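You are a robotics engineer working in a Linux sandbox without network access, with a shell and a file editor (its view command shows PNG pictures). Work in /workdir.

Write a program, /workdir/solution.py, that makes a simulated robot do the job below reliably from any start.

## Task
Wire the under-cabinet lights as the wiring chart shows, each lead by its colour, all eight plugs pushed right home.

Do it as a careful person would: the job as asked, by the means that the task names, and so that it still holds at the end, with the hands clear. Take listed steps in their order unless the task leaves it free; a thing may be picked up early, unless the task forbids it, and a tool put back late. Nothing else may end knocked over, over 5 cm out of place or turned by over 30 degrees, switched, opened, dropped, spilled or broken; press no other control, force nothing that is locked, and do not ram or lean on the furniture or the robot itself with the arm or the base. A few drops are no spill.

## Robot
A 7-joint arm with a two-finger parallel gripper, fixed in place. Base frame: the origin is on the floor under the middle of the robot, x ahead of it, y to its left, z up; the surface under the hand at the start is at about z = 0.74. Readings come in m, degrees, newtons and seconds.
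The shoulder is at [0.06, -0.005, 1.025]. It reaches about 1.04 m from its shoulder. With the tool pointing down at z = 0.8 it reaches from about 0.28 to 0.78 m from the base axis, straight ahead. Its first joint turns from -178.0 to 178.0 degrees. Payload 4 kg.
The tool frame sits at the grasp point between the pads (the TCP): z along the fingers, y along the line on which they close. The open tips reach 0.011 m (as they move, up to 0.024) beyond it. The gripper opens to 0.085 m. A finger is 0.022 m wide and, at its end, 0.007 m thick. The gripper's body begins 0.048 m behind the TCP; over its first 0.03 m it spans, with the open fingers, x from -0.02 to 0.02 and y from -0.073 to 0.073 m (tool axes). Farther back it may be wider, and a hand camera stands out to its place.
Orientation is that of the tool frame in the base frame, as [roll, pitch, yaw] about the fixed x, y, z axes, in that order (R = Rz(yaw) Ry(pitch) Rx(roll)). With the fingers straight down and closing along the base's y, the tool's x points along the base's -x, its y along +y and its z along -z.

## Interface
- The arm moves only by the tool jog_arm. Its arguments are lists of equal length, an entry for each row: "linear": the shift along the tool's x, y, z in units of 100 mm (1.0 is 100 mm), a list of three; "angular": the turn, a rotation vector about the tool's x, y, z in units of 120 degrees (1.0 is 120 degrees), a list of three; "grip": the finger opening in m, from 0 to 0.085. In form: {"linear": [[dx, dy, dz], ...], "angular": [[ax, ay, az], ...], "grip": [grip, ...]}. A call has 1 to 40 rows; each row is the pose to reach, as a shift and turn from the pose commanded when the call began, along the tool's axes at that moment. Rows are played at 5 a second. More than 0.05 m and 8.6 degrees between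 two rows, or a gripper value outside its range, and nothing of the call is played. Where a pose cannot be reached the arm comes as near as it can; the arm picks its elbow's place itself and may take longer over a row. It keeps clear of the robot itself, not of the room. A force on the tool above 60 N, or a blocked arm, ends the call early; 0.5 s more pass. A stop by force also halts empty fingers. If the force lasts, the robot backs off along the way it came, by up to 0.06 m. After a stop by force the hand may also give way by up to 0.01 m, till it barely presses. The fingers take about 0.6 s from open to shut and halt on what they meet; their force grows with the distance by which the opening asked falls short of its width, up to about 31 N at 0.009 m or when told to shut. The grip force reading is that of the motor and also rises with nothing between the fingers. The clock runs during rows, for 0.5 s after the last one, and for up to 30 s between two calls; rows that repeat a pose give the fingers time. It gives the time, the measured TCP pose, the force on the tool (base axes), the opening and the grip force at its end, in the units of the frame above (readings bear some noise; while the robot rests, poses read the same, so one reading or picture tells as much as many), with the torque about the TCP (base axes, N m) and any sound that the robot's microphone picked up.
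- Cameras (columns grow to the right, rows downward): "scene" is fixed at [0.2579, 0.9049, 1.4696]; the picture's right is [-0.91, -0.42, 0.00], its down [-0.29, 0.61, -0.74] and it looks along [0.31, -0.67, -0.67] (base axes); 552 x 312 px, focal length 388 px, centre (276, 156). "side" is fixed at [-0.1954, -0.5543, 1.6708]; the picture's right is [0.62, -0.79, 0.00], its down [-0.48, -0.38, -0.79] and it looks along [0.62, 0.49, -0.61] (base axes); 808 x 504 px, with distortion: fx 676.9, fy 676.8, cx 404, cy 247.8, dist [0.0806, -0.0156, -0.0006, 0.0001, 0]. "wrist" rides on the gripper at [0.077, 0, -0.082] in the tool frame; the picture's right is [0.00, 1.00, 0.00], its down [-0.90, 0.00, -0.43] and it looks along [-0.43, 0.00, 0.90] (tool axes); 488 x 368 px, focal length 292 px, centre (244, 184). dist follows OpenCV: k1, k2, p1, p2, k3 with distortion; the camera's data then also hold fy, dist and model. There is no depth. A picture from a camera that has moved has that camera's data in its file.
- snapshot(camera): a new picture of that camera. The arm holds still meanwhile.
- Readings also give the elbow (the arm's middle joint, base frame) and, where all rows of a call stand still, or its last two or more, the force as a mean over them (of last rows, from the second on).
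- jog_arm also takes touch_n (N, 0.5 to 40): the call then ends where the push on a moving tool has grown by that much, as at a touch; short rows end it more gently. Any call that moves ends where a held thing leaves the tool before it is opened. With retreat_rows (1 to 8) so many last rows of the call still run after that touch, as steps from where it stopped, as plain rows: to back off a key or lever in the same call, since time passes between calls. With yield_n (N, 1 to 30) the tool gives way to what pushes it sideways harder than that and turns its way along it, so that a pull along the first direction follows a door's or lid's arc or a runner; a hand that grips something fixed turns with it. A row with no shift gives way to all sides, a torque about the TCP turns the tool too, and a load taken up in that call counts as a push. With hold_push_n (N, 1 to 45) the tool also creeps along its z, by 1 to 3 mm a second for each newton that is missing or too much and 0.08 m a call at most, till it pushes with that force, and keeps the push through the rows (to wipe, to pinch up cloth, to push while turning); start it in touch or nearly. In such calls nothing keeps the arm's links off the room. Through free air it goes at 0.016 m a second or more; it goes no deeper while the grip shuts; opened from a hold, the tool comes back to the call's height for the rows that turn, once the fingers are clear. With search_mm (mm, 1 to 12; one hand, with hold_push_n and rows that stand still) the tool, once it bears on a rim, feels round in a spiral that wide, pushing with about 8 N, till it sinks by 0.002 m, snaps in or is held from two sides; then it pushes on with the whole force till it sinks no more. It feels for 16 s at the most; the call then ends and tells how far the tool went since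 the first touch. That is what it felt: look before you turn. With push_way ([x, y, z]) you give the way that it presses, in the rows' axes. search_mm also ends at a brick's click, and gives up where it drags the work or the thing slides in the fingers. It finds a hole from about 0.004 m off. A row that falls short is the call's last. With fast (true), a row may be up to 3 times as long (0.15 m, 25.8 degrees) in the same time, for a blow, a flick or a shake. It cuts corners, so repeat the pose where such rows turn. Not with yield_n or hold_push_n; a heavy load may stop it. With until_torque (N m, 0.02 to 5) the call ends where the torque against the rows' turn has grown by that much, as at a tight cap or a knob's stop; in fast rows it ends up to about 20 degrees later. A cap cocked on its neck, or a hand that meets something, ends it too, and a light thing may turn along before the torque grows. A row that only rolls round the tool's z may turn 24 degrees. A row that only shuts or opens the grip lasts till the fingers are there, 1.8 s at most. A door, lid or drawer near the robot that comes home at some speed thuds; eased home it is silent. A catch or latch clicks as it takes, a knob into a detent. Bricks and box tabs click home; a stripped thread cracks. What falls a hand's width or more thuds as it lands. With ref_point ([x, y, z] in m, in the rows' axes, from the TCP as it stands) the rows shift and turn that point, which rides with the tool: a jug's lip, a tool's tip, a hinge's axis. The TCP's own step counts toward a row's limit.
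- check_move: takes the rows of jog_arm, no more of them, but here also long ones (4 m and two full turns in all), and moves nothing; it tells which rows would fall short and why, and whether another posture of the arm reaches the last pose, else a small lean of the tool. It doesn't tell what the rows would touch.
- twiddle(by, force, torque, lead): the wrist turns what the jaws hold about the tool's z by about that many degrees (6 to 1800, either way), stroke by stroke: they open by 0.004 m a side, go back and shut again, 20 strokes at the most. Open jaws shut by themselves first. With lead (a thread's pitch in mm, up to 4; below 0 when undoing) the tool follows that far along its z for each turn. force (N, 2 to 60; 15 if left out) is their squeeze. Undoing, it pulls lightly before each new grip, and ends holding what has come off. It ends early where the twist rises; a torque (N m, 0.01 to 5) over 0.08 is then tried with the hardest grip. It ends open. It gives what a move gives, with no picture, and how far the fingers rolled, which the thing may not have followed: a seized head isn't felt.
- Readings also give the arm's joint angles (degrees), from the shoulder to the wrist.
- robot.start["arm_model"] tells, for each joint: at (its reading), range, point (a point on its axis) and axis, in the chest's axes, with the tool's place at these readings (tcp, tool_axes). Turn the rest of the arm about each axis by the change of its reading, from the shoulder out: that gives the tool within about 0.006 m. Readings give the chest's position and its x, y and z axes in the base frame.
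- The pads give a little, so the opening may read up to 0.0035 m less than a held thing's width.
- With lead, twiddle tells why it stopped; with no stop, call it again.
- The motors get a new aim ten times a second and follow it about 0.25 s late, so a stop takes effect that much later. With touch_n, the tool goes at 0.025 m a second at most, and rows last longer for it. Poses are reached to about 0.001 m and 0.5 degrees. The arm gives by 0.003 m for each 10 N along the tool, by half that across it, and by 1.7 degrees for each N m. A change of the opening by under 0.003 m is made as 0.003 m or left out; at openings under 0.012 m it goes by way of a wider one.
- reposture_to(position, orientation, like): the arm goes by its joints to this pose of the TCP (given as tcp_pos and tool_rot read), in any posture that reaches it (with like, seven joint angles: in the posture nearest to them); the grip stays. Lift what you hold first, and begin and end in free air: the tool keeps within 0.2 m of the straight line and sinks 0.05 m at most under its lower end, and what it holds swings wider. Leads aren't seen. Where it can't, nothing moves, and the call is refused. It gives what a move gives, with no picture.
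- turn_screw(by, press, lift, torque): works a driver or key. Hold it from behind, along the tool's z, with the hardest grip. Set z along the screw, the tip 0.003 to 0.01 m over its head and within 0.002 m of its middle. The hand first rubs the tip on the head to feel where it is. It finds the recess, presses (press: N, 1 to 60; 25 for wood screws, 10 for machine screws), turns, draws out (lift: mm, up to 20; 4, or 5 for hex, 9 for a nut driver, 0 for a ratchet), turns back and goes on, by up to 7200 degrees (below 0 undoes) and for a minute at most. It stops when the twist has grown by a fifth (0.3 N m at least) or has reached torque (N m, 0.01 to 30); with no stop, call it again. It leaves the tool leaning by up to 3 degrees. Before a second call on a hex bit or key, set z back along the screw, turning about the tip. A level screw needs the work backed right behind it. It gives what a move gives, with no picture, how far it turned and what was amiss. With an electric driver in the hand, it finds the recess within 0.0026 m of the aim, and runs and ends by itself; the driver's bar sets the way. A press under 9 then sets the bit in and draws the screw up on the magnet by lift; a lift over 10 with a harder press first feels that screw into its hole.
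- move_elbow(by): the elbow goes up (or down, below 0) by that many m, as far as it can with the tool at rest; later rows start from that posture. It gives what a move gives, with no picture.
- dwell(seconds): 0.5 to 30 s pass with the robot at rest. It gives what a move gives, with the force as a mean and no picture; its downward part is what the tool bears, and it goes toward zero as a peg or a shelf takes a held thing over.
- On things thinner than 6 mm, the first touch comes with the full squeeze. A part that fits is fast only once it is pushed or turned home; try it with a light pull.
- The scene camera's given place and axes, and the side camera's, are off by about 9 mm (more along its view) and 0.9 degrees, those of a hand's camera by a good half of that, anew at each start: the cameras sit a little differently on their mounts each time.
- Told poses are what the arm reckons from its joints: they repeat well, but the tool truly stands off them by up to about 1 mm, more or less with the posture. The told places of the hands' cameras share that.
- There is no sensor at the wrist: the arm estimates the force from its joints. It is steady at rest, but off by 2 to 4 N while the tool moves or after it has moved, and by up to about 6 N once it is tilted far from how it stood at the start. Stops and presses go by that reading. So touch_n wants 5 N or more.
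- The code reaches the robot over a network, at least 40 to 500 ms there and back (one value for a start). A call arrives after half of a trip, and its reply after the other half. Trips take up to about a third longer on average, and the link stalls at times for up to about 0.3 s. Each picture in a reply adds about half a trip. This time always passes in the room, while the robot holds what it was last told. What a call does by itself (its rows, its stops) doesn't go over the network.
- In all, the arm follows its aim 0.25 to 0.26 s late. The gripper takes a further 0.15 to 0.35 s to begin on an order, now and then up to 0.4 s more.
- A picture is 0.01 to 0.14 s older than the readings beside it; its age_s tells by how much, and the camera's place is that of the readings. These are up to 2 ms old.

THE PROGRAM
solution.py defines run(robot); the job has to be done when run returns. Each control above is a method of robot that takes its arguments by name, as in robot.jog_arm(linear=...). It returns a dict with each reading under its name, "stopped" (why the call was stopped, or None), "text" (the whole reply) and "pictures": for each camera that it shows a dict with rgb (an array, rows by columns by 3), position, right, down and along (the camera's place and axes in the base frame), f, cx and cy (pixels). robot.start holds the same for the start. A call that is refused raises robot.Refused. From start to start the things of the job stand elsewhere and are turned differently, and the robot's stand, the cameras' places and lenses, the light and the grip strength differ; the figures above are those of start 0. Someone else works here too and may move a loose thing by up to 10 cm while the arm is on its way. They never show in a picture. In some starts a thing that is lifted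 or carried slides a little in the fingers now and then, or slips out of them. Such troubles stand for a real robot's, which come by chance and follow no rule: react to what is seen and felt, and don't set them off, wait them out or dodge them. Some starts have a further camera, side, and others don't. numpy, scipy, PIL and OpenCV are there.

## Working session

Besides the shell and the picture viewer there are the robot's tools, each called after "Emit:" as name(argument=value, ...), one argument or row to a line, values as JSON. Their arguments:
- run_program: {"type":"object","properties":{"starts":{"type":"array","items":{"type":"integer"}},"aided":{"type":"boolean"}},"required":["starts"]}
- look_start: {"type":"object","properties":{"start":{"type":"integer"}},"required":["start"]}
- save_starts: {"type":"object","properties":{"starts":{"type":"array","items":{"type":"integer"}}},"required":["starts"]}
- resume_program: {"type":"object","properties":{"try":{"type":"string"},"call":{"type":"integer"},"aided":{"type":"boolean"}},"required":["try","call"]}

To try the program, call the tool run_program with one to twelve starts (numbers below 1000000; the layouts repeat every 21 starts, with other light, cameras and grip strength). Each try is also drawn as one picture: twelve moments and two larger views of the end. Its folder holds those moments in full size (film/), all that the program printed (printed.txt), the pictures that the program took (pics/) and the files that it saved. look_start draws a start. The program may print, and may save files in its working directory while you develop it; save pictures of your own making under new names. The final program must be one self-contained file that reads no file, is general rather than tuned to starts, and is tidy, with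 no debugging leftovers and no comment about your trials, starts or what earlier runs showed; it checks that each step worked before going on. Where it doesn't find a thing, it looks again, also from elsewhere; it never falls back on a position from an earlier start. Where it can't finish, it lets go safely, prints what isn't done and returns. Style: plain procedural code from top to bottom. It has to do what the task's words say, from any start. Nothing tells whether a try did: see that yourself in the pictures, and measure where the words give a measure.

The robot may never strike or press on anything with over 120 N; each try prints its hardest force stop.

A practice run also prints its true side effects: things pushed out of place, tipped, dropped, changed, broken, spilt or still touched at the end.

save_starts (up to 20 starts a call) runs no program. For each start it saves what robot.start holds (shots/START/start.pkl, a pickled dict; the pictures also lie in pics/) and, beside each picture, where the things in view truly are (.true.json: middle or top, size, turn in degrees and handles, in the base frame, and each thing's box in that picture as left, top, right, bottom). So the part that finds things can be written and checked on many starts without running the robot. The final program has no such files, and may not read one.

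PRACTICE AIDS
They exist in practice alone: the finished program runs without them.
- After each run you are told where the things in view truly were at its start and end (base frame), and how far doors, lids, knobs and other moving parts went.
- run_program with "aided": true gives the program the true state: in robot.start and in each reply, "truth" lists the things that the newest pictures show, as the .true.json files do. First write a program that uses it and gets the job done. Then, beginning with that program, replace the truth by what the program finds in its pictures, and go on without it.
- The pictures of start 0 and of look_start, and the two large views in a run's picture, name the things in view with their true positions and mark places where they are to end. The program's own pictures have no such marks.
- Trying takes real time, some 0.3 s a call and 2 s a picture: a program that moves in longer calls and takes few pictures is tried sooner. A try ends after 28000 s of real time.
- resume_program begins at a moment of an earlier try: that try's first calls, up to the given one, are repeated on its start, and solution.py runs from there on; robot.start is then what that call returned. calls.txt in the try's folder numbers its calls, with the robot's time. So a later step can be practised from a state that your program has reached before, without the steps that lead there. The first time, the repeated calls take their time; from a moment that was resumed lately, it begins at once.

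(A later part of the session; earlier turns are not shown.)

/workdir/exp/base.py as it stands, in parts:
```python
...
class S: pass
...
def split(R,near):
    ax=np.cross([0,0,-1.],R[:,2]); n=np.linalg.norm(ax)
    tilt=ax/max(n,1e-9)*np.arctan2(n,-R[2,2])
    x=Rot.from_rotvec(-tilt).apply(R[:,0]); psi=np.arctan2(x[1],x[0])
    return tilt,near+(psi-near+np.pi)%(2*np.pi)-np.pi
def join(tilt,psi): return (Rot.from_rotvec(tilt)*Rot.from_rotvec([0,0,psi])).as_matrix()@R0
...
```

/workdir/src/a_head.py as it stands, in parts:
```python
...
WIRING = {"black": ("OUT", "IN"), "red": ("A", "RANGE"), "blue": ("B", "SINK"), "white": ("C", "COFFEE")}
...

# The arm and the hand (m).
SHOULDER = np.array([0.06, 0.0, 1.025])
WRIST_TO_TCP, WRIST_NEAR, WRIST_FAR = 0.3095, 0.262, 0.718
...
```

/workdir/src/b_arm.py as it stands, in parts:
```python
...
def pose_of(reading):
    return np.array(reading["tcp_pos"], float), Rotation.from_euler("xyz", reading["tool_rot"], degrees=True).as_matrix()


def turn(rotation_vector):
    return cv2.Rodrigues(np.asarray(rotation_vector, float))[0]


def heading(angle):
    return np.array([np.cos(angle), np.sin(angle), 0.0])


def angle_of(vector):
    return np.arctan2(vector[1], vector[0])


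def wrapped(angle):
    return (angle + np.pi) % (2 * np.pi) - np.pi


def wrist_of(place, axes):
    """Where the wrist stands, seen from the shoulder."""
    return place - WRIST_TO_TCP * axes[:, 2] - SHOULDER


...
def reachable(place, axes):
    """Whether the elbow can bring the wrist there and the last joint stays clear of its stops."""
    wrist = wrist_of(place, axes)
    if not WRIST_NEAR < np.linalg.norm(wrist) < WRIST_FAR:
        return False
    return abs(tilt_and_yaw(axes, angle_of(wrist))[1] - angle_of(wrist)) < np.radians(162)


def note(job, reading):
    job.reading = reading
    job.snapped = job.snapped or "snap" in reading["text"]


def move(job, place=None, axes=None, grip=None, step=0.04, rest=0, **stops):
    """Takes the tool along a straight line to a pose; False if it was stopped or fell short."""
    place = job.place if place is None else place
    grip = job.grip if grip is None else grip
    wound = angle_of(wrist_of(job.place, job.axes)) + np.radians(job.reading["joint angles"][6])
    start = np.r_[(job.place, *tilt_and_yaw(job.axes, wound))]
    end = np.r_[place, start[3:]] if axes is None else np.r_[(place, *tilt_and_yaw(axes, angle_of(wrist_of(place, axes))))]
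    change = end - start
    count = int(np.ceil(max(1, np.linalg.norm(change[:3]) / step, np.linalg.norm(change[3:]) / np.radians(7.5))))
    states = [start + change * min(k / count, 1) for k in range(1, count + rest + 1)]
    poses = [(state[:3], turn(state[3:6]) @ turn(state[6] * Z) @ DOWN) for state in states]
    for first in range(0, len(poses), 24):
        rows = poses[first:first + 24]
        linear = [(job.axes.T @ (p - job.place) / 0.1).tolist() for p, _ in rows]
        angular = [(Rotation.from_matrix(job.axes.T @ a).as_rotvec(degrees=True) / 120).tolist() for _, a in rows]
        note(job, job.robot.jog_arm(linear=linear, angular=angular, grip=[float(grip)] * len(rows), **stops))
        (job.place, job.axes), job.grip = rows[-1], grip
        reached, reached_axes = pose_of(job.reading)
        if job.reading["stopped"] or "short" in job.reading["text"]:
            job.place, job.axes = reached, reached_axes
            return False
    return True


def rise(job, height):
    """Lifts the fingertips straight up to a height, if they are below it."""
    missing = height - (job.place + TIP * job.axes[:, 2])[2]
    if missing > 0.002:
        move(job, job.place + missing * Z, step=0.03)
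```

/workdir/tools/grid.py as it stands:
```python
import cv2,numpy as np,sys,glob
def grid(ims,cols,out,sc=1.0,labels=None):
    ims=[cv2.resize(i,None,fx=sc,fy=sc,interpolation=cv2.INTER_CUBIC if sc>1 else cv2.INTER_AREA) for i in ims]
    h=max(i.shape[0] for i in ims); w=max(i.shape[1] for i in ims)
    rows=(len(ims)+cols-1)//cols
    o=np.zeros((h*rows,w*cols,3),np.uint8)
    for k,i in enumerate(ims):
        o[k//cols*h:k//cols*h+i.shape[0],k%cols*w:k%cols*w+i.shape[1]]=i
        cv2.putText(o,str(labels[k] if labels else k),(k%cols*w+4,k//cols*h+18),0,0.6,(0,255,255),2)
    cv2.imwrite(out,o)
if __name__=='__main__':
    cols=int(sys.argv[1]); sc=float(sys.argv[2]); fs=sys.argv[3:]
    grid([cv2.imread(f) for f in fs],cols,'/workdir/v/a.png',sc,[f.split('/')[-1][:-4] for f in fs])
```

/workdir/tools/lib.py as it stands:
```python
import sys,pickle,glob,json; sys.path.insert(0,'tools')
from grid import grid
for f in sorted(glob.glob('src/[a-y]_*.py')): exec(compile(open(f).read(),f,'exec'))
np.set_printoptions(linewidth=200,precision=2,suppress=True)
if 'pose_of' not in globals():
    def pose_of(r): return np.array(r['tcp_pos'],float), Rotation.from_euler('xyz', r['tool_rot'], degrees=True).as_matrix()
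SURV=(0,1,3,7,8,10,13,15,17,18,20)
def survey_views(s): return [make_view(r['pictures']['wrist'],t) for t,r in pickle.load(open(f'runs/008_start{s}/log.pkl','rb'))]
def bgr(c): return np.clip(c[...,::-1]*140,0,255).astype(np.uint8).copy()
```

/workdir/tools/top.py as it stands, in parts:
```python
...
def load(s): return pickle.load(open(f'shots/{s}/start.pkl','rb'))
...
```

```bash
cd /workdir && python - <<'E'
s=open('src/b_arm.py').read()
s=s.replace('''def note(job, reading):
    job.reading = reading
    job.snapped = job.snapped or "snap" in reading["text"]


''','')
s=s.replace('''        note(job, job.robot.jog_arm(linear=linear, angular=angular, grip=[float(grip)] * len(rows), **stops))
        (job.place, job.axes), job.grip = rows[-1], grip
        reached, reached_axes = pose_of(job.reading)
        if job.reading["stopped"] or "short" in job.reading["text"]:
            job.place, job.axes = reached, reached_axes
            return False
    return True
''','''        job.reading = job.robot.jog_arm(linear=linear, angular=angular, grip=[float(grip)] * len(rows), **stops)
        (job.place, job.axes), job.grip = pose_of(job.reading), grip
        if job.reading["stopped"] or "out of reach" in job.reading["text"]:
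            return False
    return True
''')
s=s.replace('''    for first in range(0, len(poses), 24):
        rows = poses[first:first + 24]
''','''    for first in range(0, len(poses), 40):
        rows = poses[first:first + 40]
''')
open('src/b_arm.py','w').write(s)
E
cat > src/c_camera.py <<'E'

# ---------------------------------------------------------------- pictures

def project(view, mount, points):
    """The pixels of points, with the error of the camera's mount (a shift and a turn) put right."""
    local = (points - view.place - view.axes @ mount[:3]) @ (view.axes @ turn(mount[3:]))
    return local[..., :2] / np.maximum(local[..., 2:], 0.02) * view.f + view.centre


def finger_outline(opening, side):
    """Points on the edges of one finger and its links, in the tool frame."""
    ups = np.arange(0, 0.09, 0.008)
    halves = np.interp(ups, (0.02, 0.047), (PAD_HALF, 0.02))
    outsides = np.interp(ups, (0.012, 0.03, 0.047, 0.088), (opening / 2 + 0.0075, opening / 2 + 0.014, opening / 2 + 0.032, 0.07))
    tip = np.interp(opening, (0.03, OPEN), (TIP, 0.012))
    return np.array([(x, side * y, tip - up) for up, half, outside in zip(ups, halves, outsides)
                     for x in (-half, half) for y in (opening / 2, outside)])


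def make_view(picture, reading):
    """A picture with its colours scaled so that the wooden top has the same colour in any light."""
    left, _, right = np.linalg.svd(np.array([picture[key] for key in ("right", "down", "along")], float).T)
    rgb = np.asarray(picture["rgb"], np.float32) + 2
    red, green, blue = np.moveaxis(cv2.GaussianBlur(rgb, (0, 0), 1.5), -1, 0)
    wood = (red > 1.02 * green) & (red < 1.6 * green) & (blue < 0.82 * green) & (green > 45)
    gains = np.array([1.23, 1.0, 0.70]) / (np.median(rgb[wood], axis=0) if wood.any() else 150)
    place, axes = pose_of(reading)
    return SimpleNamespace(place=np.array(picture["position"], float), axes=left @ right, f=picture["f"],
                           centre=np.array([picture["cx"], picture["cy"]]) - 0.5, rgb=rgb * gains.astype(np.float32),
                           fingers=[place + finger_outline(reading["opening"], side) @ axes.T for side in (-1, 1)])


def look(job):
    return make_view(job.robot.snapshot(camera="wrist")["pictures"]["wrist"], job.reading)


def view_pose(target, distance, yaw):
    """A pose from which the camera looks down on a point as steeply as the arm's reach allows, or None."""
    outward = heading(angle_of(target - SHOULDER))
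    for lean, turned in product(np.radians((0, 8, -8, 16, -16, 24, 32, 40, 48)), (0, 0.3, 0.6)):
        tilt = turn(lean * np.cross(outward, Z))
        axes = tilt @ turn((yaw + turned * wrapped(angle_of(outward) - yaw)) * Z) @ turn(-CAMERA_PITCH * Y) @ DOWN
        place = target + distance * tilt @ Z - axes @ CAMERA
        if reachable(place, axes):
            return place, axes
    return None


def look_at(job, targets, distance, yaw=0.0):
    """Views of points on the table, taken in turn with the fingers wide open."""
    views = []
    for pose in (view_pose(target, distance, yaw) for target in targets):
        if pose:
            rise(job, CARRIED)
            move(job, *pose, grip=OPEN)
            views.append(look(job))
    return views


def outline(view, mount, solids, margin):
    """The pixels that convex solids cover in a view."""
    covered = np.zeros(view.rgb.shape[:2], np.uint8)
    for solid in solids:
        cv2.fillConvexPoly(covered, cv2.convexHull(project(view, mount, solid).round().astype(np.int32)), 1)
    return cv2.dilate(covered, np.ones((2 * margin + 1,) * 2, np.uint8))


def sample(view, mount, points, solids=()):
    """The colours that a view shows at a grid of points, and where neither fingers nor solids hide them."""
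    hidden = outline(view, mount, view.fingers, 8 if mount.any() else 16) | outline(view, mount, solids, 1)
    pixels = project(view, mount, points).astype(np.float32)
    return (cv2.remap(view.rgb, pixels, None, cv2.INTER_LINEAR),
            cv2.remap(np.pad(1 - hidden[2:-2, 2:-2], 2), pixels, None, cv2.INTER_NEAREST) > 0)


def plane(origin, first, second, counts, step):
    """A grid of points, whose rows follow the first axis and whose columns the second."""
    return origin + step * (np.arange(counts[0])[:, None, None] * first + np.arange(counts[1])[None, :, None] * second)


def mosaic(views, mount, points, solids=()):
    """The map of a level grid of points, each from the view that looks down on it most steeply."""
    colours, steepest = np.zeros(points.shape, np.float32), np.zeros(points.shape[:2])
    for view in views:
        rgb, seen = sample(view, mount, points, solids)
        ray = view.place - points
        steepness = seen * ray[..., 2] / np.linalg.norm(ray, axis=-1)
        better = steepness > steepest
        colours[better], steepest[better] = rgb[better], steepness[better]
    return colours, steepest > 0


def is_wood(colours):
    red, green, blue = np.moveaxis(colours, -1, 0)
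    return (red > 1.08 * green) & (red < 1.55 * green) & (blue < 0.85 * green) & (green > 0.4)


# ---------------------------------------------------------------- the rail

def find_board(views):
    """Rough x of the sockets' face and y of the middle, from the rail's dark board; None if it isn't in view."""
    points = plane(np.array([0.25, -0.8, BOARD_TOP]), X, Y, (300, 900), MAP_STEP)
    colours, seen = mosaic(views, np.zeros(6), points)
    colours = cv2.GaussianBlur(colours, (0, 0), 0.7)
    wood = (seen & is_wood(colours)).astype(np.float32)
    dark = (seen & (colours[..., 1] > 1.03 * colours[..., 0]) & (colours[..., 1] < 0.5)).astype(np.float32)
    length = int(2 * BOARD_HALF / MAP_STEP)
    inside, ledge = np.zeros((2, 36, length + 40), np.float32)
    inside[:28, 20:-20] = ledge[22:28, 20:-20] = 1
    fit = cv2.matchTemplate(wood, 1 - 2 * inside, cv2.TM_CCORR) + 2 * cv2.matchTemplate(dark, ledge, cv2.TM_CCORR)
    _, _, _, (column, row) = cv2.minMaxLoc(fit)
    if dark[row + 22:row + 28, column + 20:column + 20 + length].mean() < 0.4:
        return None
    back, middle, _ = points[row + 28, column + 20 + length // 2]
    return back - BOARD_BACK, middle


def find_mark(view, mount, guess, kind, spread):
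    """The pixel of a socket's hole, a ringed hole or a screw's head near a guessed point, or None."""
    step, half = 0.0004, 13
    count = int(spread / step)
    first = X if kind == "screw" else Z
    corner = guess - (count + half) * step * (first + Y)
    rgb, seen = sample(view, mount, plane(corner, first, Y, (2 * (count + half) + 1,) * 2, step))
    if seen.mean() < 0.9:
        return None
    radius = step * np.hypot(*np.mgrid[-half:half + 1, -half:half + 1])
    pattern = {"hole": radius > 0.0035, "ring": abs(radius - 0.0037) < 0.0005, "screw": radius < 0.0035}[kind]
    match = cv2.matchTemplate(rgb.mean(-1), cv2.GaussianBlur(pattern.astype(np.float32), (0, 0), 1.3), cv2.TM_CCOEFF_NORMED)
    _, best, _, (column, row) = cv2.minMaxLoc(match)
    if best < (0.55 if kind == "ring" else 0.75):
        return None
    return project(view, mount, guess + step * ((row - count) * first + (column - count) * Y))


def measure_rail(views, face, middle):
    """Fits the sockets' places and the error of the camera's mount to the holes and screws in the views.

    Returns the mount, the sockets' places and how many views agree on each."""
    kinds = ["ring" if name == "OUT" else "hole" for name in SOCKETS] + ["screw"] * len(SCREWS)
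    heights = np.array([SOCKET_Z] * len(SOCKETS) + [BOARD_TOP] * len(SCREWS))
    depths = np.array([0.0] * len(SOCKETS) + [SCREW_DEPTH] * len(SCREWS))
    nominal = np.array([*SOCKETS.values(), *SCREWS])

    def marks(fit):
        return np.c_[fit[6] + depths + fit[8] * nominal, fit[7] + nominal + fit[9:], heights]

    def misses(fit):
        points = marks(fit)
        return np.array([project(views[v], fit[:6], points[m]) - pixel for v, m, pixel in sightings]).reshape(-1, 2)

    def residual(fit):
        return np.r_[misses(fit).ravel(), fit[:3] / 0.01, fit[3:6] / 0.015, fit[8] / 0.01, fit[9:] / 0.001]

    fit = np.r_[np.zeros(6), face, middle, 0.0, np.zeros(len(kinds))]
    for spread in (0.017, 0.007, 0.004):
        sightings = []
        for (v, view), (m, point) in product(enumerate(views), enumerate(marks(fit))):
            ray = (view.place - point) / np.linalg.norm(view.place - point)
            facing = ray[2] > 0.7 if kinds[m] == "screw" else ray[0] < -0.35 and abs(ray[1]) < 0.55
            pixel = find_mark(view, fit[:6], point, kinds[m], spread) if facing else None
            if pixel is not None:
                sightings.append((v, m, pixel))
        for loss in ("soft_l1", "cauchy"):
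            fit = least_squares(residual, fit, loss=loss, x_scale=0.001).x
    agreeing = [m for (_, m, _), miss in zip(sightings, misses(fit)) if np.linalg.norm(miss) < 2.5]
    return fit[:6], dict(zip(SOCKETS, marks(fit))), np.bincount(agreeing, minlength=len(kinds))[:len(SOCKETS)]


def face_view(job, place):
    """A view of the sockets' face, with the camera at a place before it and turned round as far as the wrist allows."""
    for yaw in np.radians(np.arange(180, 80, -10)):
        axes = turn(yaw * Z) @ turn(np.radians(20) * Y) @ DOWN
        if reachable(place - axes @ CAMERA, axes) and yaw < angle_of(wrist_of(place - axes @ CAMERA, axes)) + np.pi:
            move(job, place - axes @ CAMERA, axes)
            return [look(job)]
    return []


def learn_rail(job):
    """Finds the rail and its sockets and trues up the camera on them; False if they aren't all seen."""
    views = []
    for x in (0.52, 0.62, 0.42):
        views += look_at(job, [np.array([x, y, TABLE]) for y in (-0.12, 0.2, 0.52)], 0.36)
        board = find_board(views)
        if board:
            break
    else:
        return False
    face, middle = board
    for shift in (0.0, 0.05, -0.05):
        for y in (0.13, -0.13):
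            views += look_at(job, [np.array([face + SCREW_DEPTH - 0.03 + shift, middle + y, BOARD_TOP])], 0.2)
        for y in (-0.28, -0.09, 0.09, 0.28):
            views += face_view(job, np.array([face - 0.115, middle + y + shift, 0.94]))
        job.mount, job.sockets, sightings = measure_rail(views, face, middle)
        if sightings.min() >= 1 and sightings.sum() >= 10:
            job.face, job.middle, _ = np.mean(list(job.sockets.values()), axis=0)
            return True
    return False


def block(low, high):
    return np.array(list(product(*zip(low, high))))


def solids(job):
    """What hides the table from the camera: the rail in short lengths, the plugs in it and the chart."""
    found = []
    for front, back, half, top in ((BOARD_FRONT, BOARD_BACK, BOARD_HALF, BOARD_TOP), (0.0, BOX_BACK, BOXES_HALF, BOX_TOP)):
        cuts = job.middle + np.linspace(-half, half, 7)
        found += [block((job.face + front, right, TABLE), (job.face + back, left, top)) for right, left in zip(cuts, cuts[1:])]
    found += [job.sockets[name] + block((-0.036, -0.011, -0.011), (0.0, 0.011, 0.011)) for name in job.home]
    if job.chart:
        section = ((-0.002, 0.0), (CHART_DEPTH, 0.0), (CHART_DEPTH / 2, CHART_HEIGHT))
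        found.append(np.array([job.chart.foot + job.chart.axes @ (x, side * (job.chart.half + 0.004), z)
                               for x, z in section for side in (-1, 1)]))
    return found


def ground(job, points):
    """The height of the rail or the chart under points, with a margin all round; 0 over the bare table."""
    depth, across = points[..., 0] - job.face, abs(points[..., 1] - job.middle)
    height = (BOARD_TOP + 0.002) * ((depth > BOARD_FRONT - 0.002) & (depth < BOARD_BACK + 0.002) & (across < BOARD_HALF + 0.002))
    height = np.where((depth > -0.002) & (depth < BOX_BACK + 0.002) & (across < BOXES_HALF + 0.002), BOX_TOP, height)
    if job.chart:
        local = (points - job.chart.foot) @ job.chart.axes
        slope = CHART_HEIGHT * (1 - (abs(local[..., 0] - CHART_DEPTH / 2) - 0.003) / (CHART_DEPTH / 2))
        height = np.where((slope > 0) & (abs(local[..., 1]) < job.chart.half + 0.008), TABLE + slope, height)
    return height

E
cat > src/d_leads.py <<'E'

# ---------------------------------------------------------------- the leads

def ramp(values, low, high):
    return np.clip((values - low) / (high - low), 0, 1)


def colour_scores(colours, seen):
    """How much every point of a map looks like each lead's colour (0 to 1); "dark" takes in thin black cords too."""
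    red, green, blue = np.moveaxis(np.log(np.maximum(colours, 0.02)), -1, 0)
    reddish, bluish = ramp(red - green, 0.42, 0.68), ramp(blue - red, 0.2, 0.55)
    dark = ramp(-green, 0.4, 0.7) * (1 - reddish) * (1 - bluish)
    scores = {"red": reddish, "blue": bluish, "dark": dark, "black": dark * ramp(blue - red, -0.6, -0.4),
              "white": ramp(blue - red, -0.42, -0.2) * (1 - bluish) * ramp(green, -0.2, 0.05)}
    return {colour: (score * seen).astype(np.float32) for colour, score in scores.items()}


def plug_pattern(angle, step):
    """Weights that match a plug whose pin points along the angle; the body's full match is 1."""
    half = int(0.036 / step)
    x, y = step * np.mgrid[-half:half + 1, -half:half + 1]
    along, across = x * np.cos(angle) + y * np.sin(angle), abs(y * np.cos(angle) - x * np.sin(angle))

    def patch(rear, front, inner, outer):
        inside = (np.clip(np.minimum(along - rear, front - along) / step + 0.5, 0, 1)
                  * np.clip(np.minimum(across - inner, outer - across) / step + 0.5, 0, 1))
        return inside / inside.sum()

    pattern = (patch(-0.014, 0.014, -1, 0.008) + 0.15 * patch(-0.026, -0.014, -1, 0.004) + 0.1 * patch(-0.035, -0.026, -1, 0.003)
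               - 0.6 * patch(-0.014, 0.014, 0.008, 0.014) - 0.25 * patch(0.014, 0.022, 0.0035, 0.009)
               - 0.15 * patch(-0.022, -0.014, 0.0055, 0.009) - 0.2 * patch(0.025, 0.034, -1, 0.004))
    return pattern.astype(np.float32)


def best_plugs(score, points, step, angles, count):
    """The best matches of a plug in a colour's map, as plugs with a place and the angle of the pin."""
    best, best_angle, plugs = np.zeros_like(score), np.zeros_like(score), []
    for angle in angles:
        fit = cv2.filter2D(score, -1, plug_pattern(angle, step), borderType=cv2.BORDER_CONSTANT)
        best_angle[fit > best] = angle
        best = np.maximum(best, fit)
    while len(plugs) < count and best.max() > 0.68:
        cell = np.unravel_index(best.argmax(), best.shape)
        plugs.append(SimpleNamespace(place=points[cell].copy(), angle=float(best_angle[cell]), fit=best[cell]))
        away = points - points[cell]
        best[(np.linalg.norm(away, axis=-1) < 0.03) & (abs(away @ heading(best_angle[cell] + np.pi / 2)) < 0.012)] = 0
    return plugs


def spot_plug(job, view, colour, plug, spread):
    """The plug as a close view shows it near its expected place, or None."""
    step = 0.0005
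    count = int((spread + 0.036) / step)
    points = plane(plug.place - count * step * (X + Y), X, Y, (2 * count + 1,) * 2, step)
    score = colour_scores(*sample(view, job.mount, points, solids(job)))[colour]
    found = best_plugs(score, points, step, plug.angle + np.radians(np.arange(-30, 31, 3)), 1)
    return found[0] if found else None


def find_chart(colours, seen, points):
    """The middle, axes and half width of the chart's front foot, or None if it isn't in view."""
    paper = seen & (colours[..., 2] > 0.82 * colours[..., 0]) & (colours[..., 1] > 0.6)
    paper = ndimage.binary_opening(ndimage.binary_closing(paper, np.ones((2, 2))), np.ones((4, 20)))
    labels, count = ndimage.label(paper)
    for label in np.argsort(-np.bincount(labels.ravel())[1:])[:min(count, 3)] + 1:
        columns = np.flatnonzero((labels == label).any(0))
        edge = points[(labels == label)[:, columns].argmax(0), columns]
        third = len(edge) // 3
        if third < 25:
            continue
        slope = np.median((edge[third:, 0] - edge[:-third, 0]) / (edge[third:, 1] - edge[:-third, 1]))
        offset = np.median(edge[:, 0] - slope * edge[:, 1])
        ys = edge[abs(edge[:, 0] - slope * edge[:, 1] - offset) < 0.005, 1]
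        if len(ys) > 70 and np.ptp(ys) < 0.5:
            middle = (ys.min() + ys.max()) / 2
            return SimpleNamespace(foot=np.array([offset + slope * middle, middle, TABLE]),
                                   axes=turn(-np.arctan(slope) * Z), half=np.ptp(ys) / 2)
    return None


def cell_of(table, place):
    cell = np.round((place - table.points[0, 0])[..., :2] / MAP_STEP).astype(int)
    return tuple(np.moveaxis(np.clip(cell, 0, np.array(table.points.shape[:2]) - 1), -1, 0))


def trace_cord(table, colour, start, end):
    """The cells of the cheapest way between two places on the map, which runs over the lead's own colour."""
    covered = np.maximum(np.max(list(table.cords.values()), axis=0), ~table.seen)
    cost = 1 + (1 - table.cords[colour]) * (4 + 12 * (1 - covered))
    index = np.arange(cost.size).reshape(cost.shape)
    pairs = ((index[:-1], index[1:], 1), (index[:, :-1], index[:, 1:], 1),
             (index[:-1, :-1], index[1:, 1:], 1.4), (index[:-1, 1:], index[1:, :-1], 1.4))
    first, second = (np.concatenate([pair[k].ravel() for pair in pairs]) for k in (0, 1))
    length = np.concatenate([np.full(pair[0].size, pair[2]) for pair in pairs])
    graph = sparse.csr_matrix((length * (cost.flat[first] + cost.flat[second]), (first, second)), shape=(cost.size,) * 2)
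    way, goal = [index[cell_of(table, start)]], index[cell_of(table, end)]
    _, previous = dijkstra(graph, directed=False, indices=goal, return_predecessors=True)
    while way[-1] != goal:
        way.append(previous[way[-1]])
    return np.unravel_index(way, cost.shape)


def free_sockets(job, colour):
    return [name for name in WIRING[colour] if name not in job.home]


def map_table(job, views):
    """What lies on the table: each colour's map, and the loose plugs of each lead."""
    points = plane(np.array([job.face - 0.3, job.middle - 0.7, TABLE + 0.005]), X, Y, (390, 700), MAP_STEP)
    behind = points[int((0.3 + BOARD_BACK + 0.05) / MAP_STEP):] - 0.005 * Z
    job.chart = find_chart(*mosaic(views, job.mount, behind), behind) or job.chart
    colours, seen = mosaic(views, job.mount, points, solids(job))
    wood = (seen & is_wood(colours)) | (ground(job, points) > 0) | ndimage.binary_dilation(ground(job, points) > 0, iterations=8) & ~seen
    seen &= cv2.morphologyEx(wood.astype(np.uint8), cv2.MORPH_CLOSE, np.ones((23, 23), np.uint8)) > 0
    scores = colour_scores(colours, seen)
    table = SimpleNamespace(points=points, seen=seen, plugs={},
                            cords={colour: scores["dark" if colour == "black" else colour] for colour in WIRING})
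    for colour in WIRING:
        wanted = len(free_sockets(job, colour))
        table.plugs[colour] = best_plugs(scores[colour], points, MAP_STEP, np.radians(np.arange(0, 360, 12)), wanted) if wanted else []
    return table


def survey(job):
    """Maps the table behind the rail; while plugs are missing, also before the rail and farther out."""
    views = []
    rounds = (((0.15, 0.34), (0.15, 0.0), (0.15, -0.34)),
              ((-0.05, -0.36), (-0.05, -0.12), (-0.05, 0.12), (-0.05, 0.36)),
              ((0.26, 0.5), (0.12, 0.17), (0.12, -0.17), (0.26, -0.5)))
    for spots in rounds:
        targets = [np.array([job.face + x, job.middle + y, TABLE]) for x, y in spots]
        views += look_at(job, sorted(targets, key=lambda target: target[1], reverse=job.place[1] > job.middle), 0.36)
        table = map_table(job, views)
        if all(len(table.plugs[colour]) == len(free_sockets(job, colour)) for colour in WIRING):
            break
    return table

E
cat > tools/t2.py <<'E'
exec(open('tools/lib.py').read())
import time
def truth(s):
    th={}
    for c in ['scene','side','wrist']:
        for t in json.load(open(f'shots/{s%21}/pics/000_{c}.true.json'))['things']:
            if 'plug' in t['name']: th[(t['name'].split()[0],tuple(t['centre']))]=t
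    return sorted(th)
ims=[]
for s in SURV:
    V=survey_views(s); m,S,n=measure_rail(V[:12],*find_board(V[:3])); job=SimpleNamespace(mount=m,sockets=S,home=[],chart=None); job.face,job.middle,_=np.mean(list(S.values()),0)
    t=time.time(); T=map_table(job,V[:3]); t=time.time()-t
    out=[]
    for c,P in T.plugs.items():
        for p in P:
            d=min([p.place-np.array(q) for n,q in truth(s) if n==c],key=np.linalg.norm); out.append(f'{c[:3]} {p.fit:.2f} {np.linalg.norm(d[:2])*1000:.0f}')
        if len(P)==2:
            w=trace_cord(T,c,P[0].place,P[1].place); out.append('['+' '.join(f'{k[:3]}{(T.cords[k][w]*(1-T.cords[c][w])).sum():.0f}' for k in WIRING if k!=c)+f' hid{(~T.seen[w]).sum()}]')
    print(s,' '.join(out),round(t,1),job.chart and (job.chart.foot[:2],round(job.chart.half,3)))
    ims.append(draw_table(job,T,V[:3]))
grid([i[30:260] for i in ims],3,'v/a.png',0.9)
E
cat >> tools/lib.py <<'E'
COL={'red':(0,0,255),'blue':(255,100,0),'white':(255,255,255),'black':(0,255,0)}
def draw_table(job,T,V):
    o=bgr(mosaic(V,job.mount,T.points)[0]); o[~T.seen]//=2
    for c in WIRING:
        a=T.cords[c][...,None]; o=(o*(1-a)+a*COL[c]).astype(np.uint8)
    for c,P in T.plugs.items():
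        for p in P:
            a=np.array(cell_of(T,p.place))[::-1]; cv2.line(o,a,np.array(cell_of(T,p.place+0.04*heading(p.angle)))[::-1],(0,255,255),1); cv2.circle(o,a,2,(255,0,255),-1)
    return o[::-1,::-1].copy()
E
python tools/t2.py
```

```text
0 bla 1.01 5 bla 0.97 1 [red0 blu0 whi0 hid0] red 1.01 1 red 0.99 6 [bla0 blu10 whi0 hid0] blu 1.02 3 blu 0.93 1 [bla0 red0 whi7 hid0] whi 0.91 1 whi 0.90 5 [bla0 red0 blu0 hid0] 1.4 (array([0.8 , 0.11]), np.float64(0.212))
1 bla 0.98 3 bla 0.91 3 [red0 blu3 whi0 hid0] red 1.04 1 red 1.02 0 [bla1 blu2 whi0 hid0] blu 1.08 4 blu 0.99 3 [bla2 red0 whi0 hid0] whi 1.04 2 whi 0.99 2 [bla0 red0 blu0 hid0] 1.4 (array([0.75, 0.3 ]), np.float64(0.211))
3 bla 0.99 4 bla 0.95 3 [red0 blu0 whi2 hid0] red 1.01 1 red 1.00 1 [bla0 blu0 whi0 hid0] blu 1.03 2 whi 1.02 3 1.3 (array([0.81, 0.04]), np.float64(0.147))
7 bla 1.05 2 bla 1.05 0 [red0 blu0 whi0 hid0] red 1.09 1 red 1.07 3 [bla0 blu7 whi0 hid0] blu 1.06 3 blu 1.06 4 [bla2 red0 whi12 hid2] whi 1.07 2 whi 0.88 2 [bla0 red0 blu0 hid27] 1.3 (array([0.74, 0.38]), np.float64(0.211))
8 bla 1.00 4 bla 0.83 1 [red0 blu0 whi0 hid0] red 1.04 2 red 1.01 2 [bla2 blu0 whi0 hid0] blu 1.04 5 blu 0.98 2 [bla2 red0 whi0 hid0] whi 1.09 3 whi 1.00 1 [bla0 red2 blu0 hid0] 1.4 (array([0.75, 0.35]), np.float64(0.211))
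10 bla 1.06 3 bla 1.04 3 [red0 blu0 whi0 hid0] red 1.08 2 red 1.03 2 [bla3 blu0 whi0 hid0] blu 1.03 2 blu 0.97 4 [bla0 red0 whi0 hid0] whi 1.01 5 whi 0.97 4 [bla0 red0 blu0 hid0] 1.4 (array([0.76, 0.23]), np.float64(0.207))
13 bla 1.02 2 bla 0.91 2 [red0 blu0 whi4 hid0] red 1.03 1 red 0.99 3 [bla1 blu0 whi0 hid0] blu 1.05 7 blu 1.04 3 [bla0 red3 whi0 hid0] whi 1.08 2 whi 1.02 2 [bla10 red1 blu3 hid0] 1.4 (array([0.76, 0.31]), np.float64(0.211))
15 bla 1.02 2 bla 0.96 5 [red0 blu0 whi0 hid0] red 1.05 2 red 0.99 8 [bla0 blu0 whi0 hid0] blu 1.08 2 blu 0.99 3 [bla0 red0 whi0 hid0] whi 0.89 5 whi 0.84 5 [bla0 red0 blu0 hid0] 1.3 (array([0.8 , 0.22]), np.float64(0.119))
17 bla 1.02 0 bla 0.98 5 [red0 blu0 whi0 hid0] red 1.02 3 red 1.02 5 [bla2 blu4 whi0 hid0] blu 1.06 1 blu 1.03 1 [bla0 red0 whi0 hid0] whi 0.92 7 whi 0.90 2 [bla0 red0 blu0 hid0] 1.3 (array([0.75, 0.17]), np.float64(0.206))
18 bla 0.97 2 bla 0.78 7 [red0 blu0 whi0 hid0] red 1.09 1 red 1.04 0 [bla0 blu0 whi0 hid0] blu 1.02 3 blu 1.02 4 [bla5 red0 whi0 hid0] whi 1.10 4 whi 1.09 4 [bla0 red7 blu0 hid0] 1.3 (array([0.8 , 0.33]), np.float64(0.211))
20 bla 0.98 3 bla 0.95 1 [red0 blu0 whi4 hid0] red 1.06 2 red 1.05 6 [bla5 blu0 whi0 hid0] blu 1.01 2 blu 1.01 1 [bla0 red0 whi0 hid0] whi 1.08 4 whi 1.06 4 [bla0 red0 blu0 hid0] 1.3 (array([0.8 , 0.21]), np.float64(0.208))
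```

View /workdir/v/a.png

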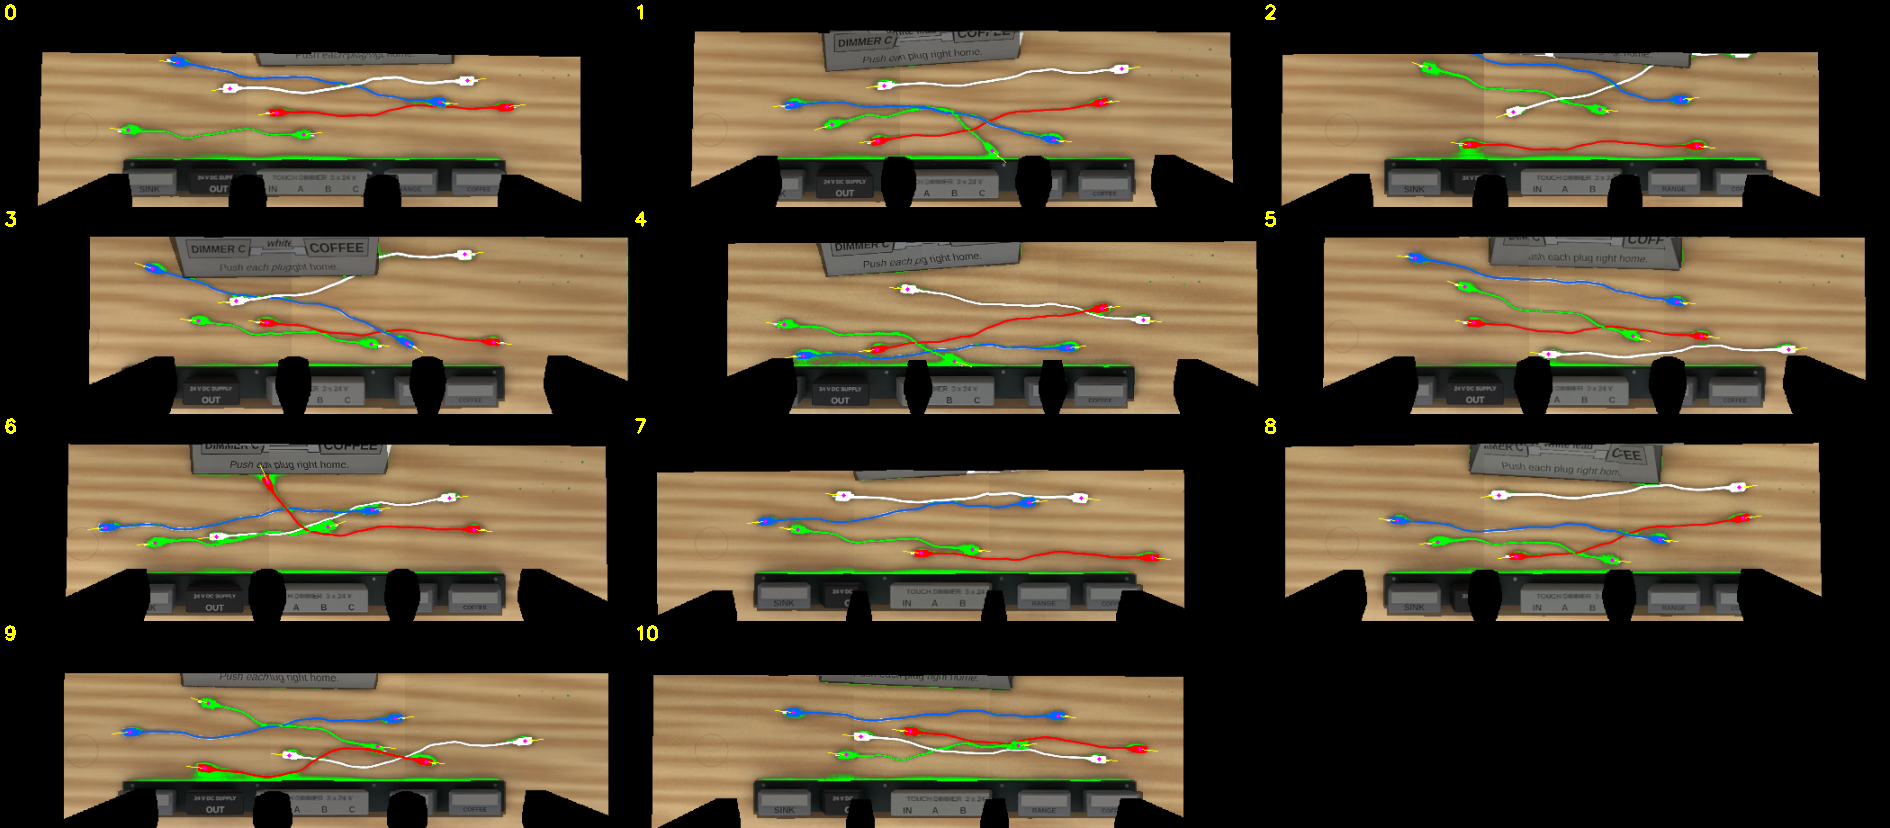

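```bash
cd /workdir
cat > tools/t3.py <<'E'
exec(open('tools/lib.py').read())
from itertools import combinations
ims=[];lab=[];D=[]
for s in SURV:
    V=survey_views(s); m,S,n=measure_rail(V[:12],*find_board(V[:3])); job=SimpleNamespace(mount=m,sockets=S,home=[],chart=None); job.face,job.middle,_=np.mean(list(S.values()),0)
    T=map_table(job,V[:3]); W={c:T.points[trace_cord(T,c,P[0].place,P[1].place)] for c,P in T.plugs.items() if len(P)==2}
    D.append((s,job,T,V[:3],W))
    for a,b in combinations(W,2):
        d=np.linalg.norm(W[a][:,None]-W[b][None],axis=-1).min(1); L,n=ndimage.label(ndimage.binary_closing(d<0.004,np.ones(5)))
        for k in range(1,n+1):
            c=W[a][L==k].mean(0); pts=plane(c-0.025*X-0.04*Y,X,Y,(125,200),0.0004)
            ims.append(bgr(mosaic(V[:3],m,pts)[0])[::-1,::-1].copy()); lab.append(f'{s} {a[:3]} {b[:3]}')
grid(ims,7,'v/a.png',1.3,lab); pickle.dump(D,open('exp/D.pkl','wb'))
E
python tools/t3.py
```

```text
(no output)
```

View /workdir/v/a.png

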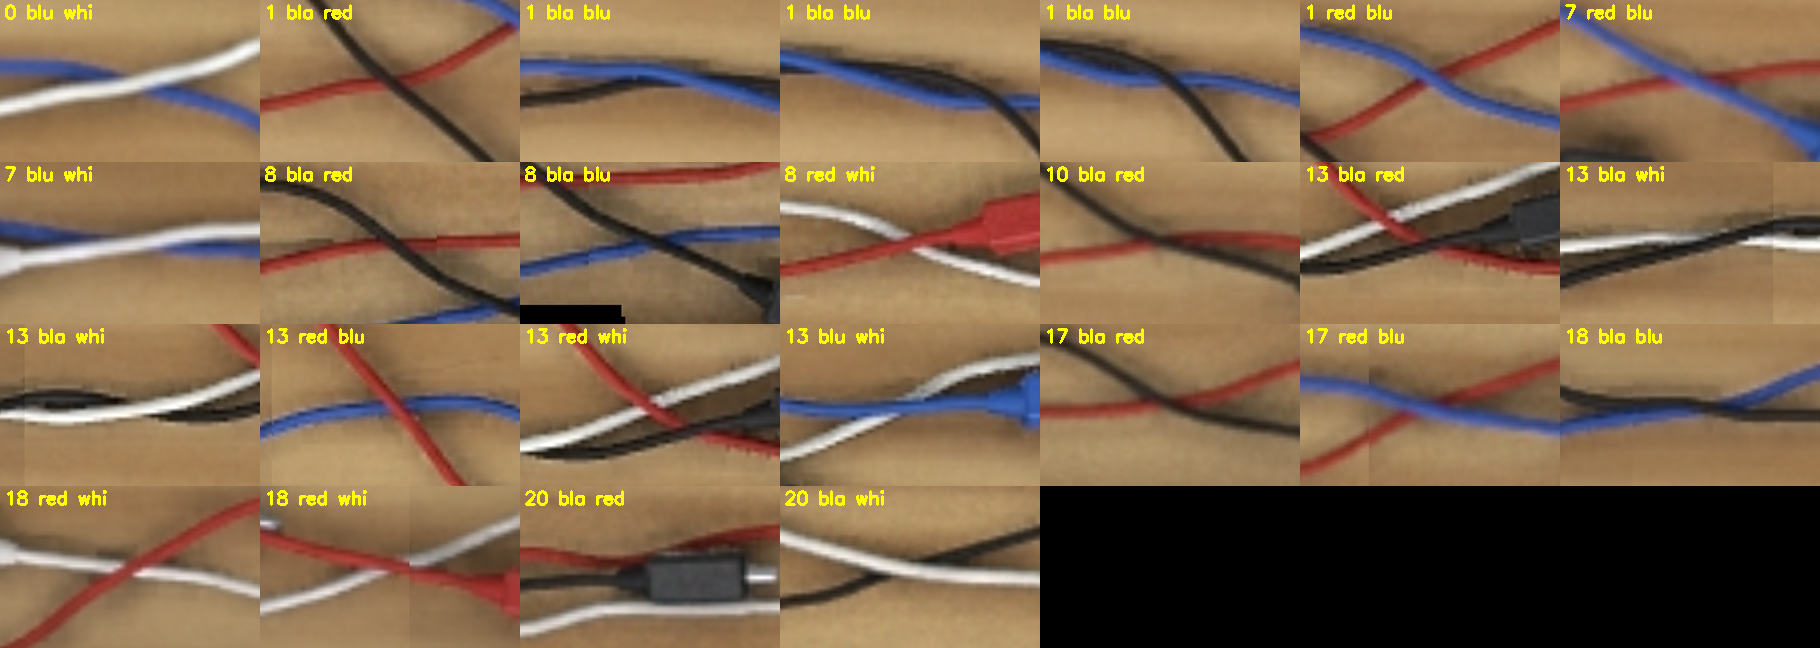

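```bash
cd /workdir
python - <<'E'
s=open('src/d_leads.py').read()
a=s.index('def colour_scores'); b=s.index('def plug_pattern')
s=s[:a]+'''def plug_scores(colours, seen):
    """How much every point of a map looks like a plug of each colour (0 to 1)."""
    red, green, blue = np.moveaxis(np.log(np.maximum(colours, 0.02)), -1, 0)
    reddish, bluish = ramp(red - green, 0.42, 0.68), ramp(blue - red, 0.2, 0.55)
    scores = {"red": reddish, "blue": bluish,
              "black": ramp(-green, 0.4, 0.7) * ramp(blue - red, -0.6, -0.4) * (1 - reddish) * (1 - bluish),
              "white": ramp(blue - red, -0.42, -0.2) * (1 - bluish) * ramp(green, -0.2, 0.05)}
    return {colour: (score * seen).astype(np.float32) for colour, score in scores.items()}


def cord_scores(colours, seen):
    """The same for thin cords, whose hue runs into the wood's: by the nearest of the leads' and the wood's shades."""
    shades = [CORD_SHADES[colour] for colour in WIRING] + [light * WOOD for light in (0.52, 0.7, 0.95, 1.2)]
    distances = np.array([((np.sqrt(colours) - np.sqrt(shade, dtype=np.float32)) ** 2).sum(-1) for shade in shades])
    weights = np.exp((distances.min(0) - distances) / 0.02)
    return dict(zip(WIRING, seen * weights / weights.sum(0)))


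'''+s[b:]
s=s.replace('score = colour_scores(','score = plug_scores(')
s=s.replace('''    scores = colour_scores(colours, seen)
    table = SimpleNamespace(points=points, seen=seen, plugs={},
                            cords={colour: scores["dark" if colour == "black" else colour] for colour in WIRING})
''','''    scores = plug_scores(colours, seen)
    table = SimpleNamespace(points=points, seen=seen, plugs={}, cords=cord_scores(colours, seen))
''')
open('src/d_leads.py','w').write(s)
s=open('src/a_head.py').read()
s=s.replace('''
# The arm and the hand''','''
# Colours, on a scale on which the wooden top's green is 1.
WOOD = np.array([1.23, 1.0, 0.70])
CORD_SHADES = {"black": (0.33, 0.30, 0.27), "red": (1.1, 0.42, 0.36), "blue": (0.45, 0.58, 0.98), "white": (1.4, 1.37, 1.3)}

# The arm and the hand''')
open('src/a_head.py','w').write(s)
s=open('src/c_camera.py').read()
s=s.replace('gains = np.array([1.23, 1.0, 0.70]) /','gains = WOOD /')
open('src/c_camera.py','w').write(s)
E
cat > tools/t4.py <<'E'
exec(open('tools/lib.py').read())
from itertools import combinations
ims=[]
for s,job,T,V,W in pickle.load(open('exp/D.pkl','rb')):
    T=map_table(job,V); C={c:trace_cord(T,c,P[0].place,P[1].place) for c,P in T.plugs.items() if len(P)==2}; W={c:T.points[C[c]] for c in C}
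    out=[]
    for a,b in combinations(W,2):
        D=np.linalg.norm(W[a][:,None]-W[b][None],axis=-1); L,n=ndimage.label(ndimage.binary_closing(D.min(1)<0.004,np.ones(5)))
        for k in range(1,n+1):
            ia=L==k; ib=D[ia].min(0)<0.004
            out.append(f'{a[:3]}-under {T.cords[b][C[a]][ia].sum():.1f}/{b[:3]}-under {T.cords[a][C[b]][ib].sum():.1f}')
    print(s,' | '.join(out)); ims.append(draw_table(job,T,V)[40:230])
grid(ims[:9],3,'v/a.png',0.9)
E
python tools/t4.py
```

```text
0 blu-under 5.9/whi-under 0.0
1 bla-under 0.0/red-under 3.0 | bla-under 6.3/blu-under 0.0 | bla-under 0.0/blu-under 2.0 | red-under 3.9/blu-under 0.0
3 
7 red-under 9.0/blu-under 0.0 | blu-under 13.9/whi-under 0.0
8 bla-under 0.0/red-under 3.8 | bla-under 0.0/blu-under 5.0 | red-under 0.0/whi-under 1.3
10 bla-under 0.0/red-under 9.4
13 bla-under 0.0/red-under 3.4 | bla-under 0.0/whi-under 10.9 | bla-under 6.0/whi-under 0.0 | red-under 0.0/blu-under 2.8 | red-under 0.0/whi-under 0.9 | blu-under 0.0/whi-under 4.2
15 
17 bla-under 0.0/red-under 5.7 | red-under 3.9/blu-under 0.0
18 bla-under 0.0/blu-under 6.0 | red-under 0.0/whi-under 2.5 | red-under 0.0/whi-under 3.4
20 bla-under 0.0/red-under 13.2 | bla-under 6.0/whi-under 0.0
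```

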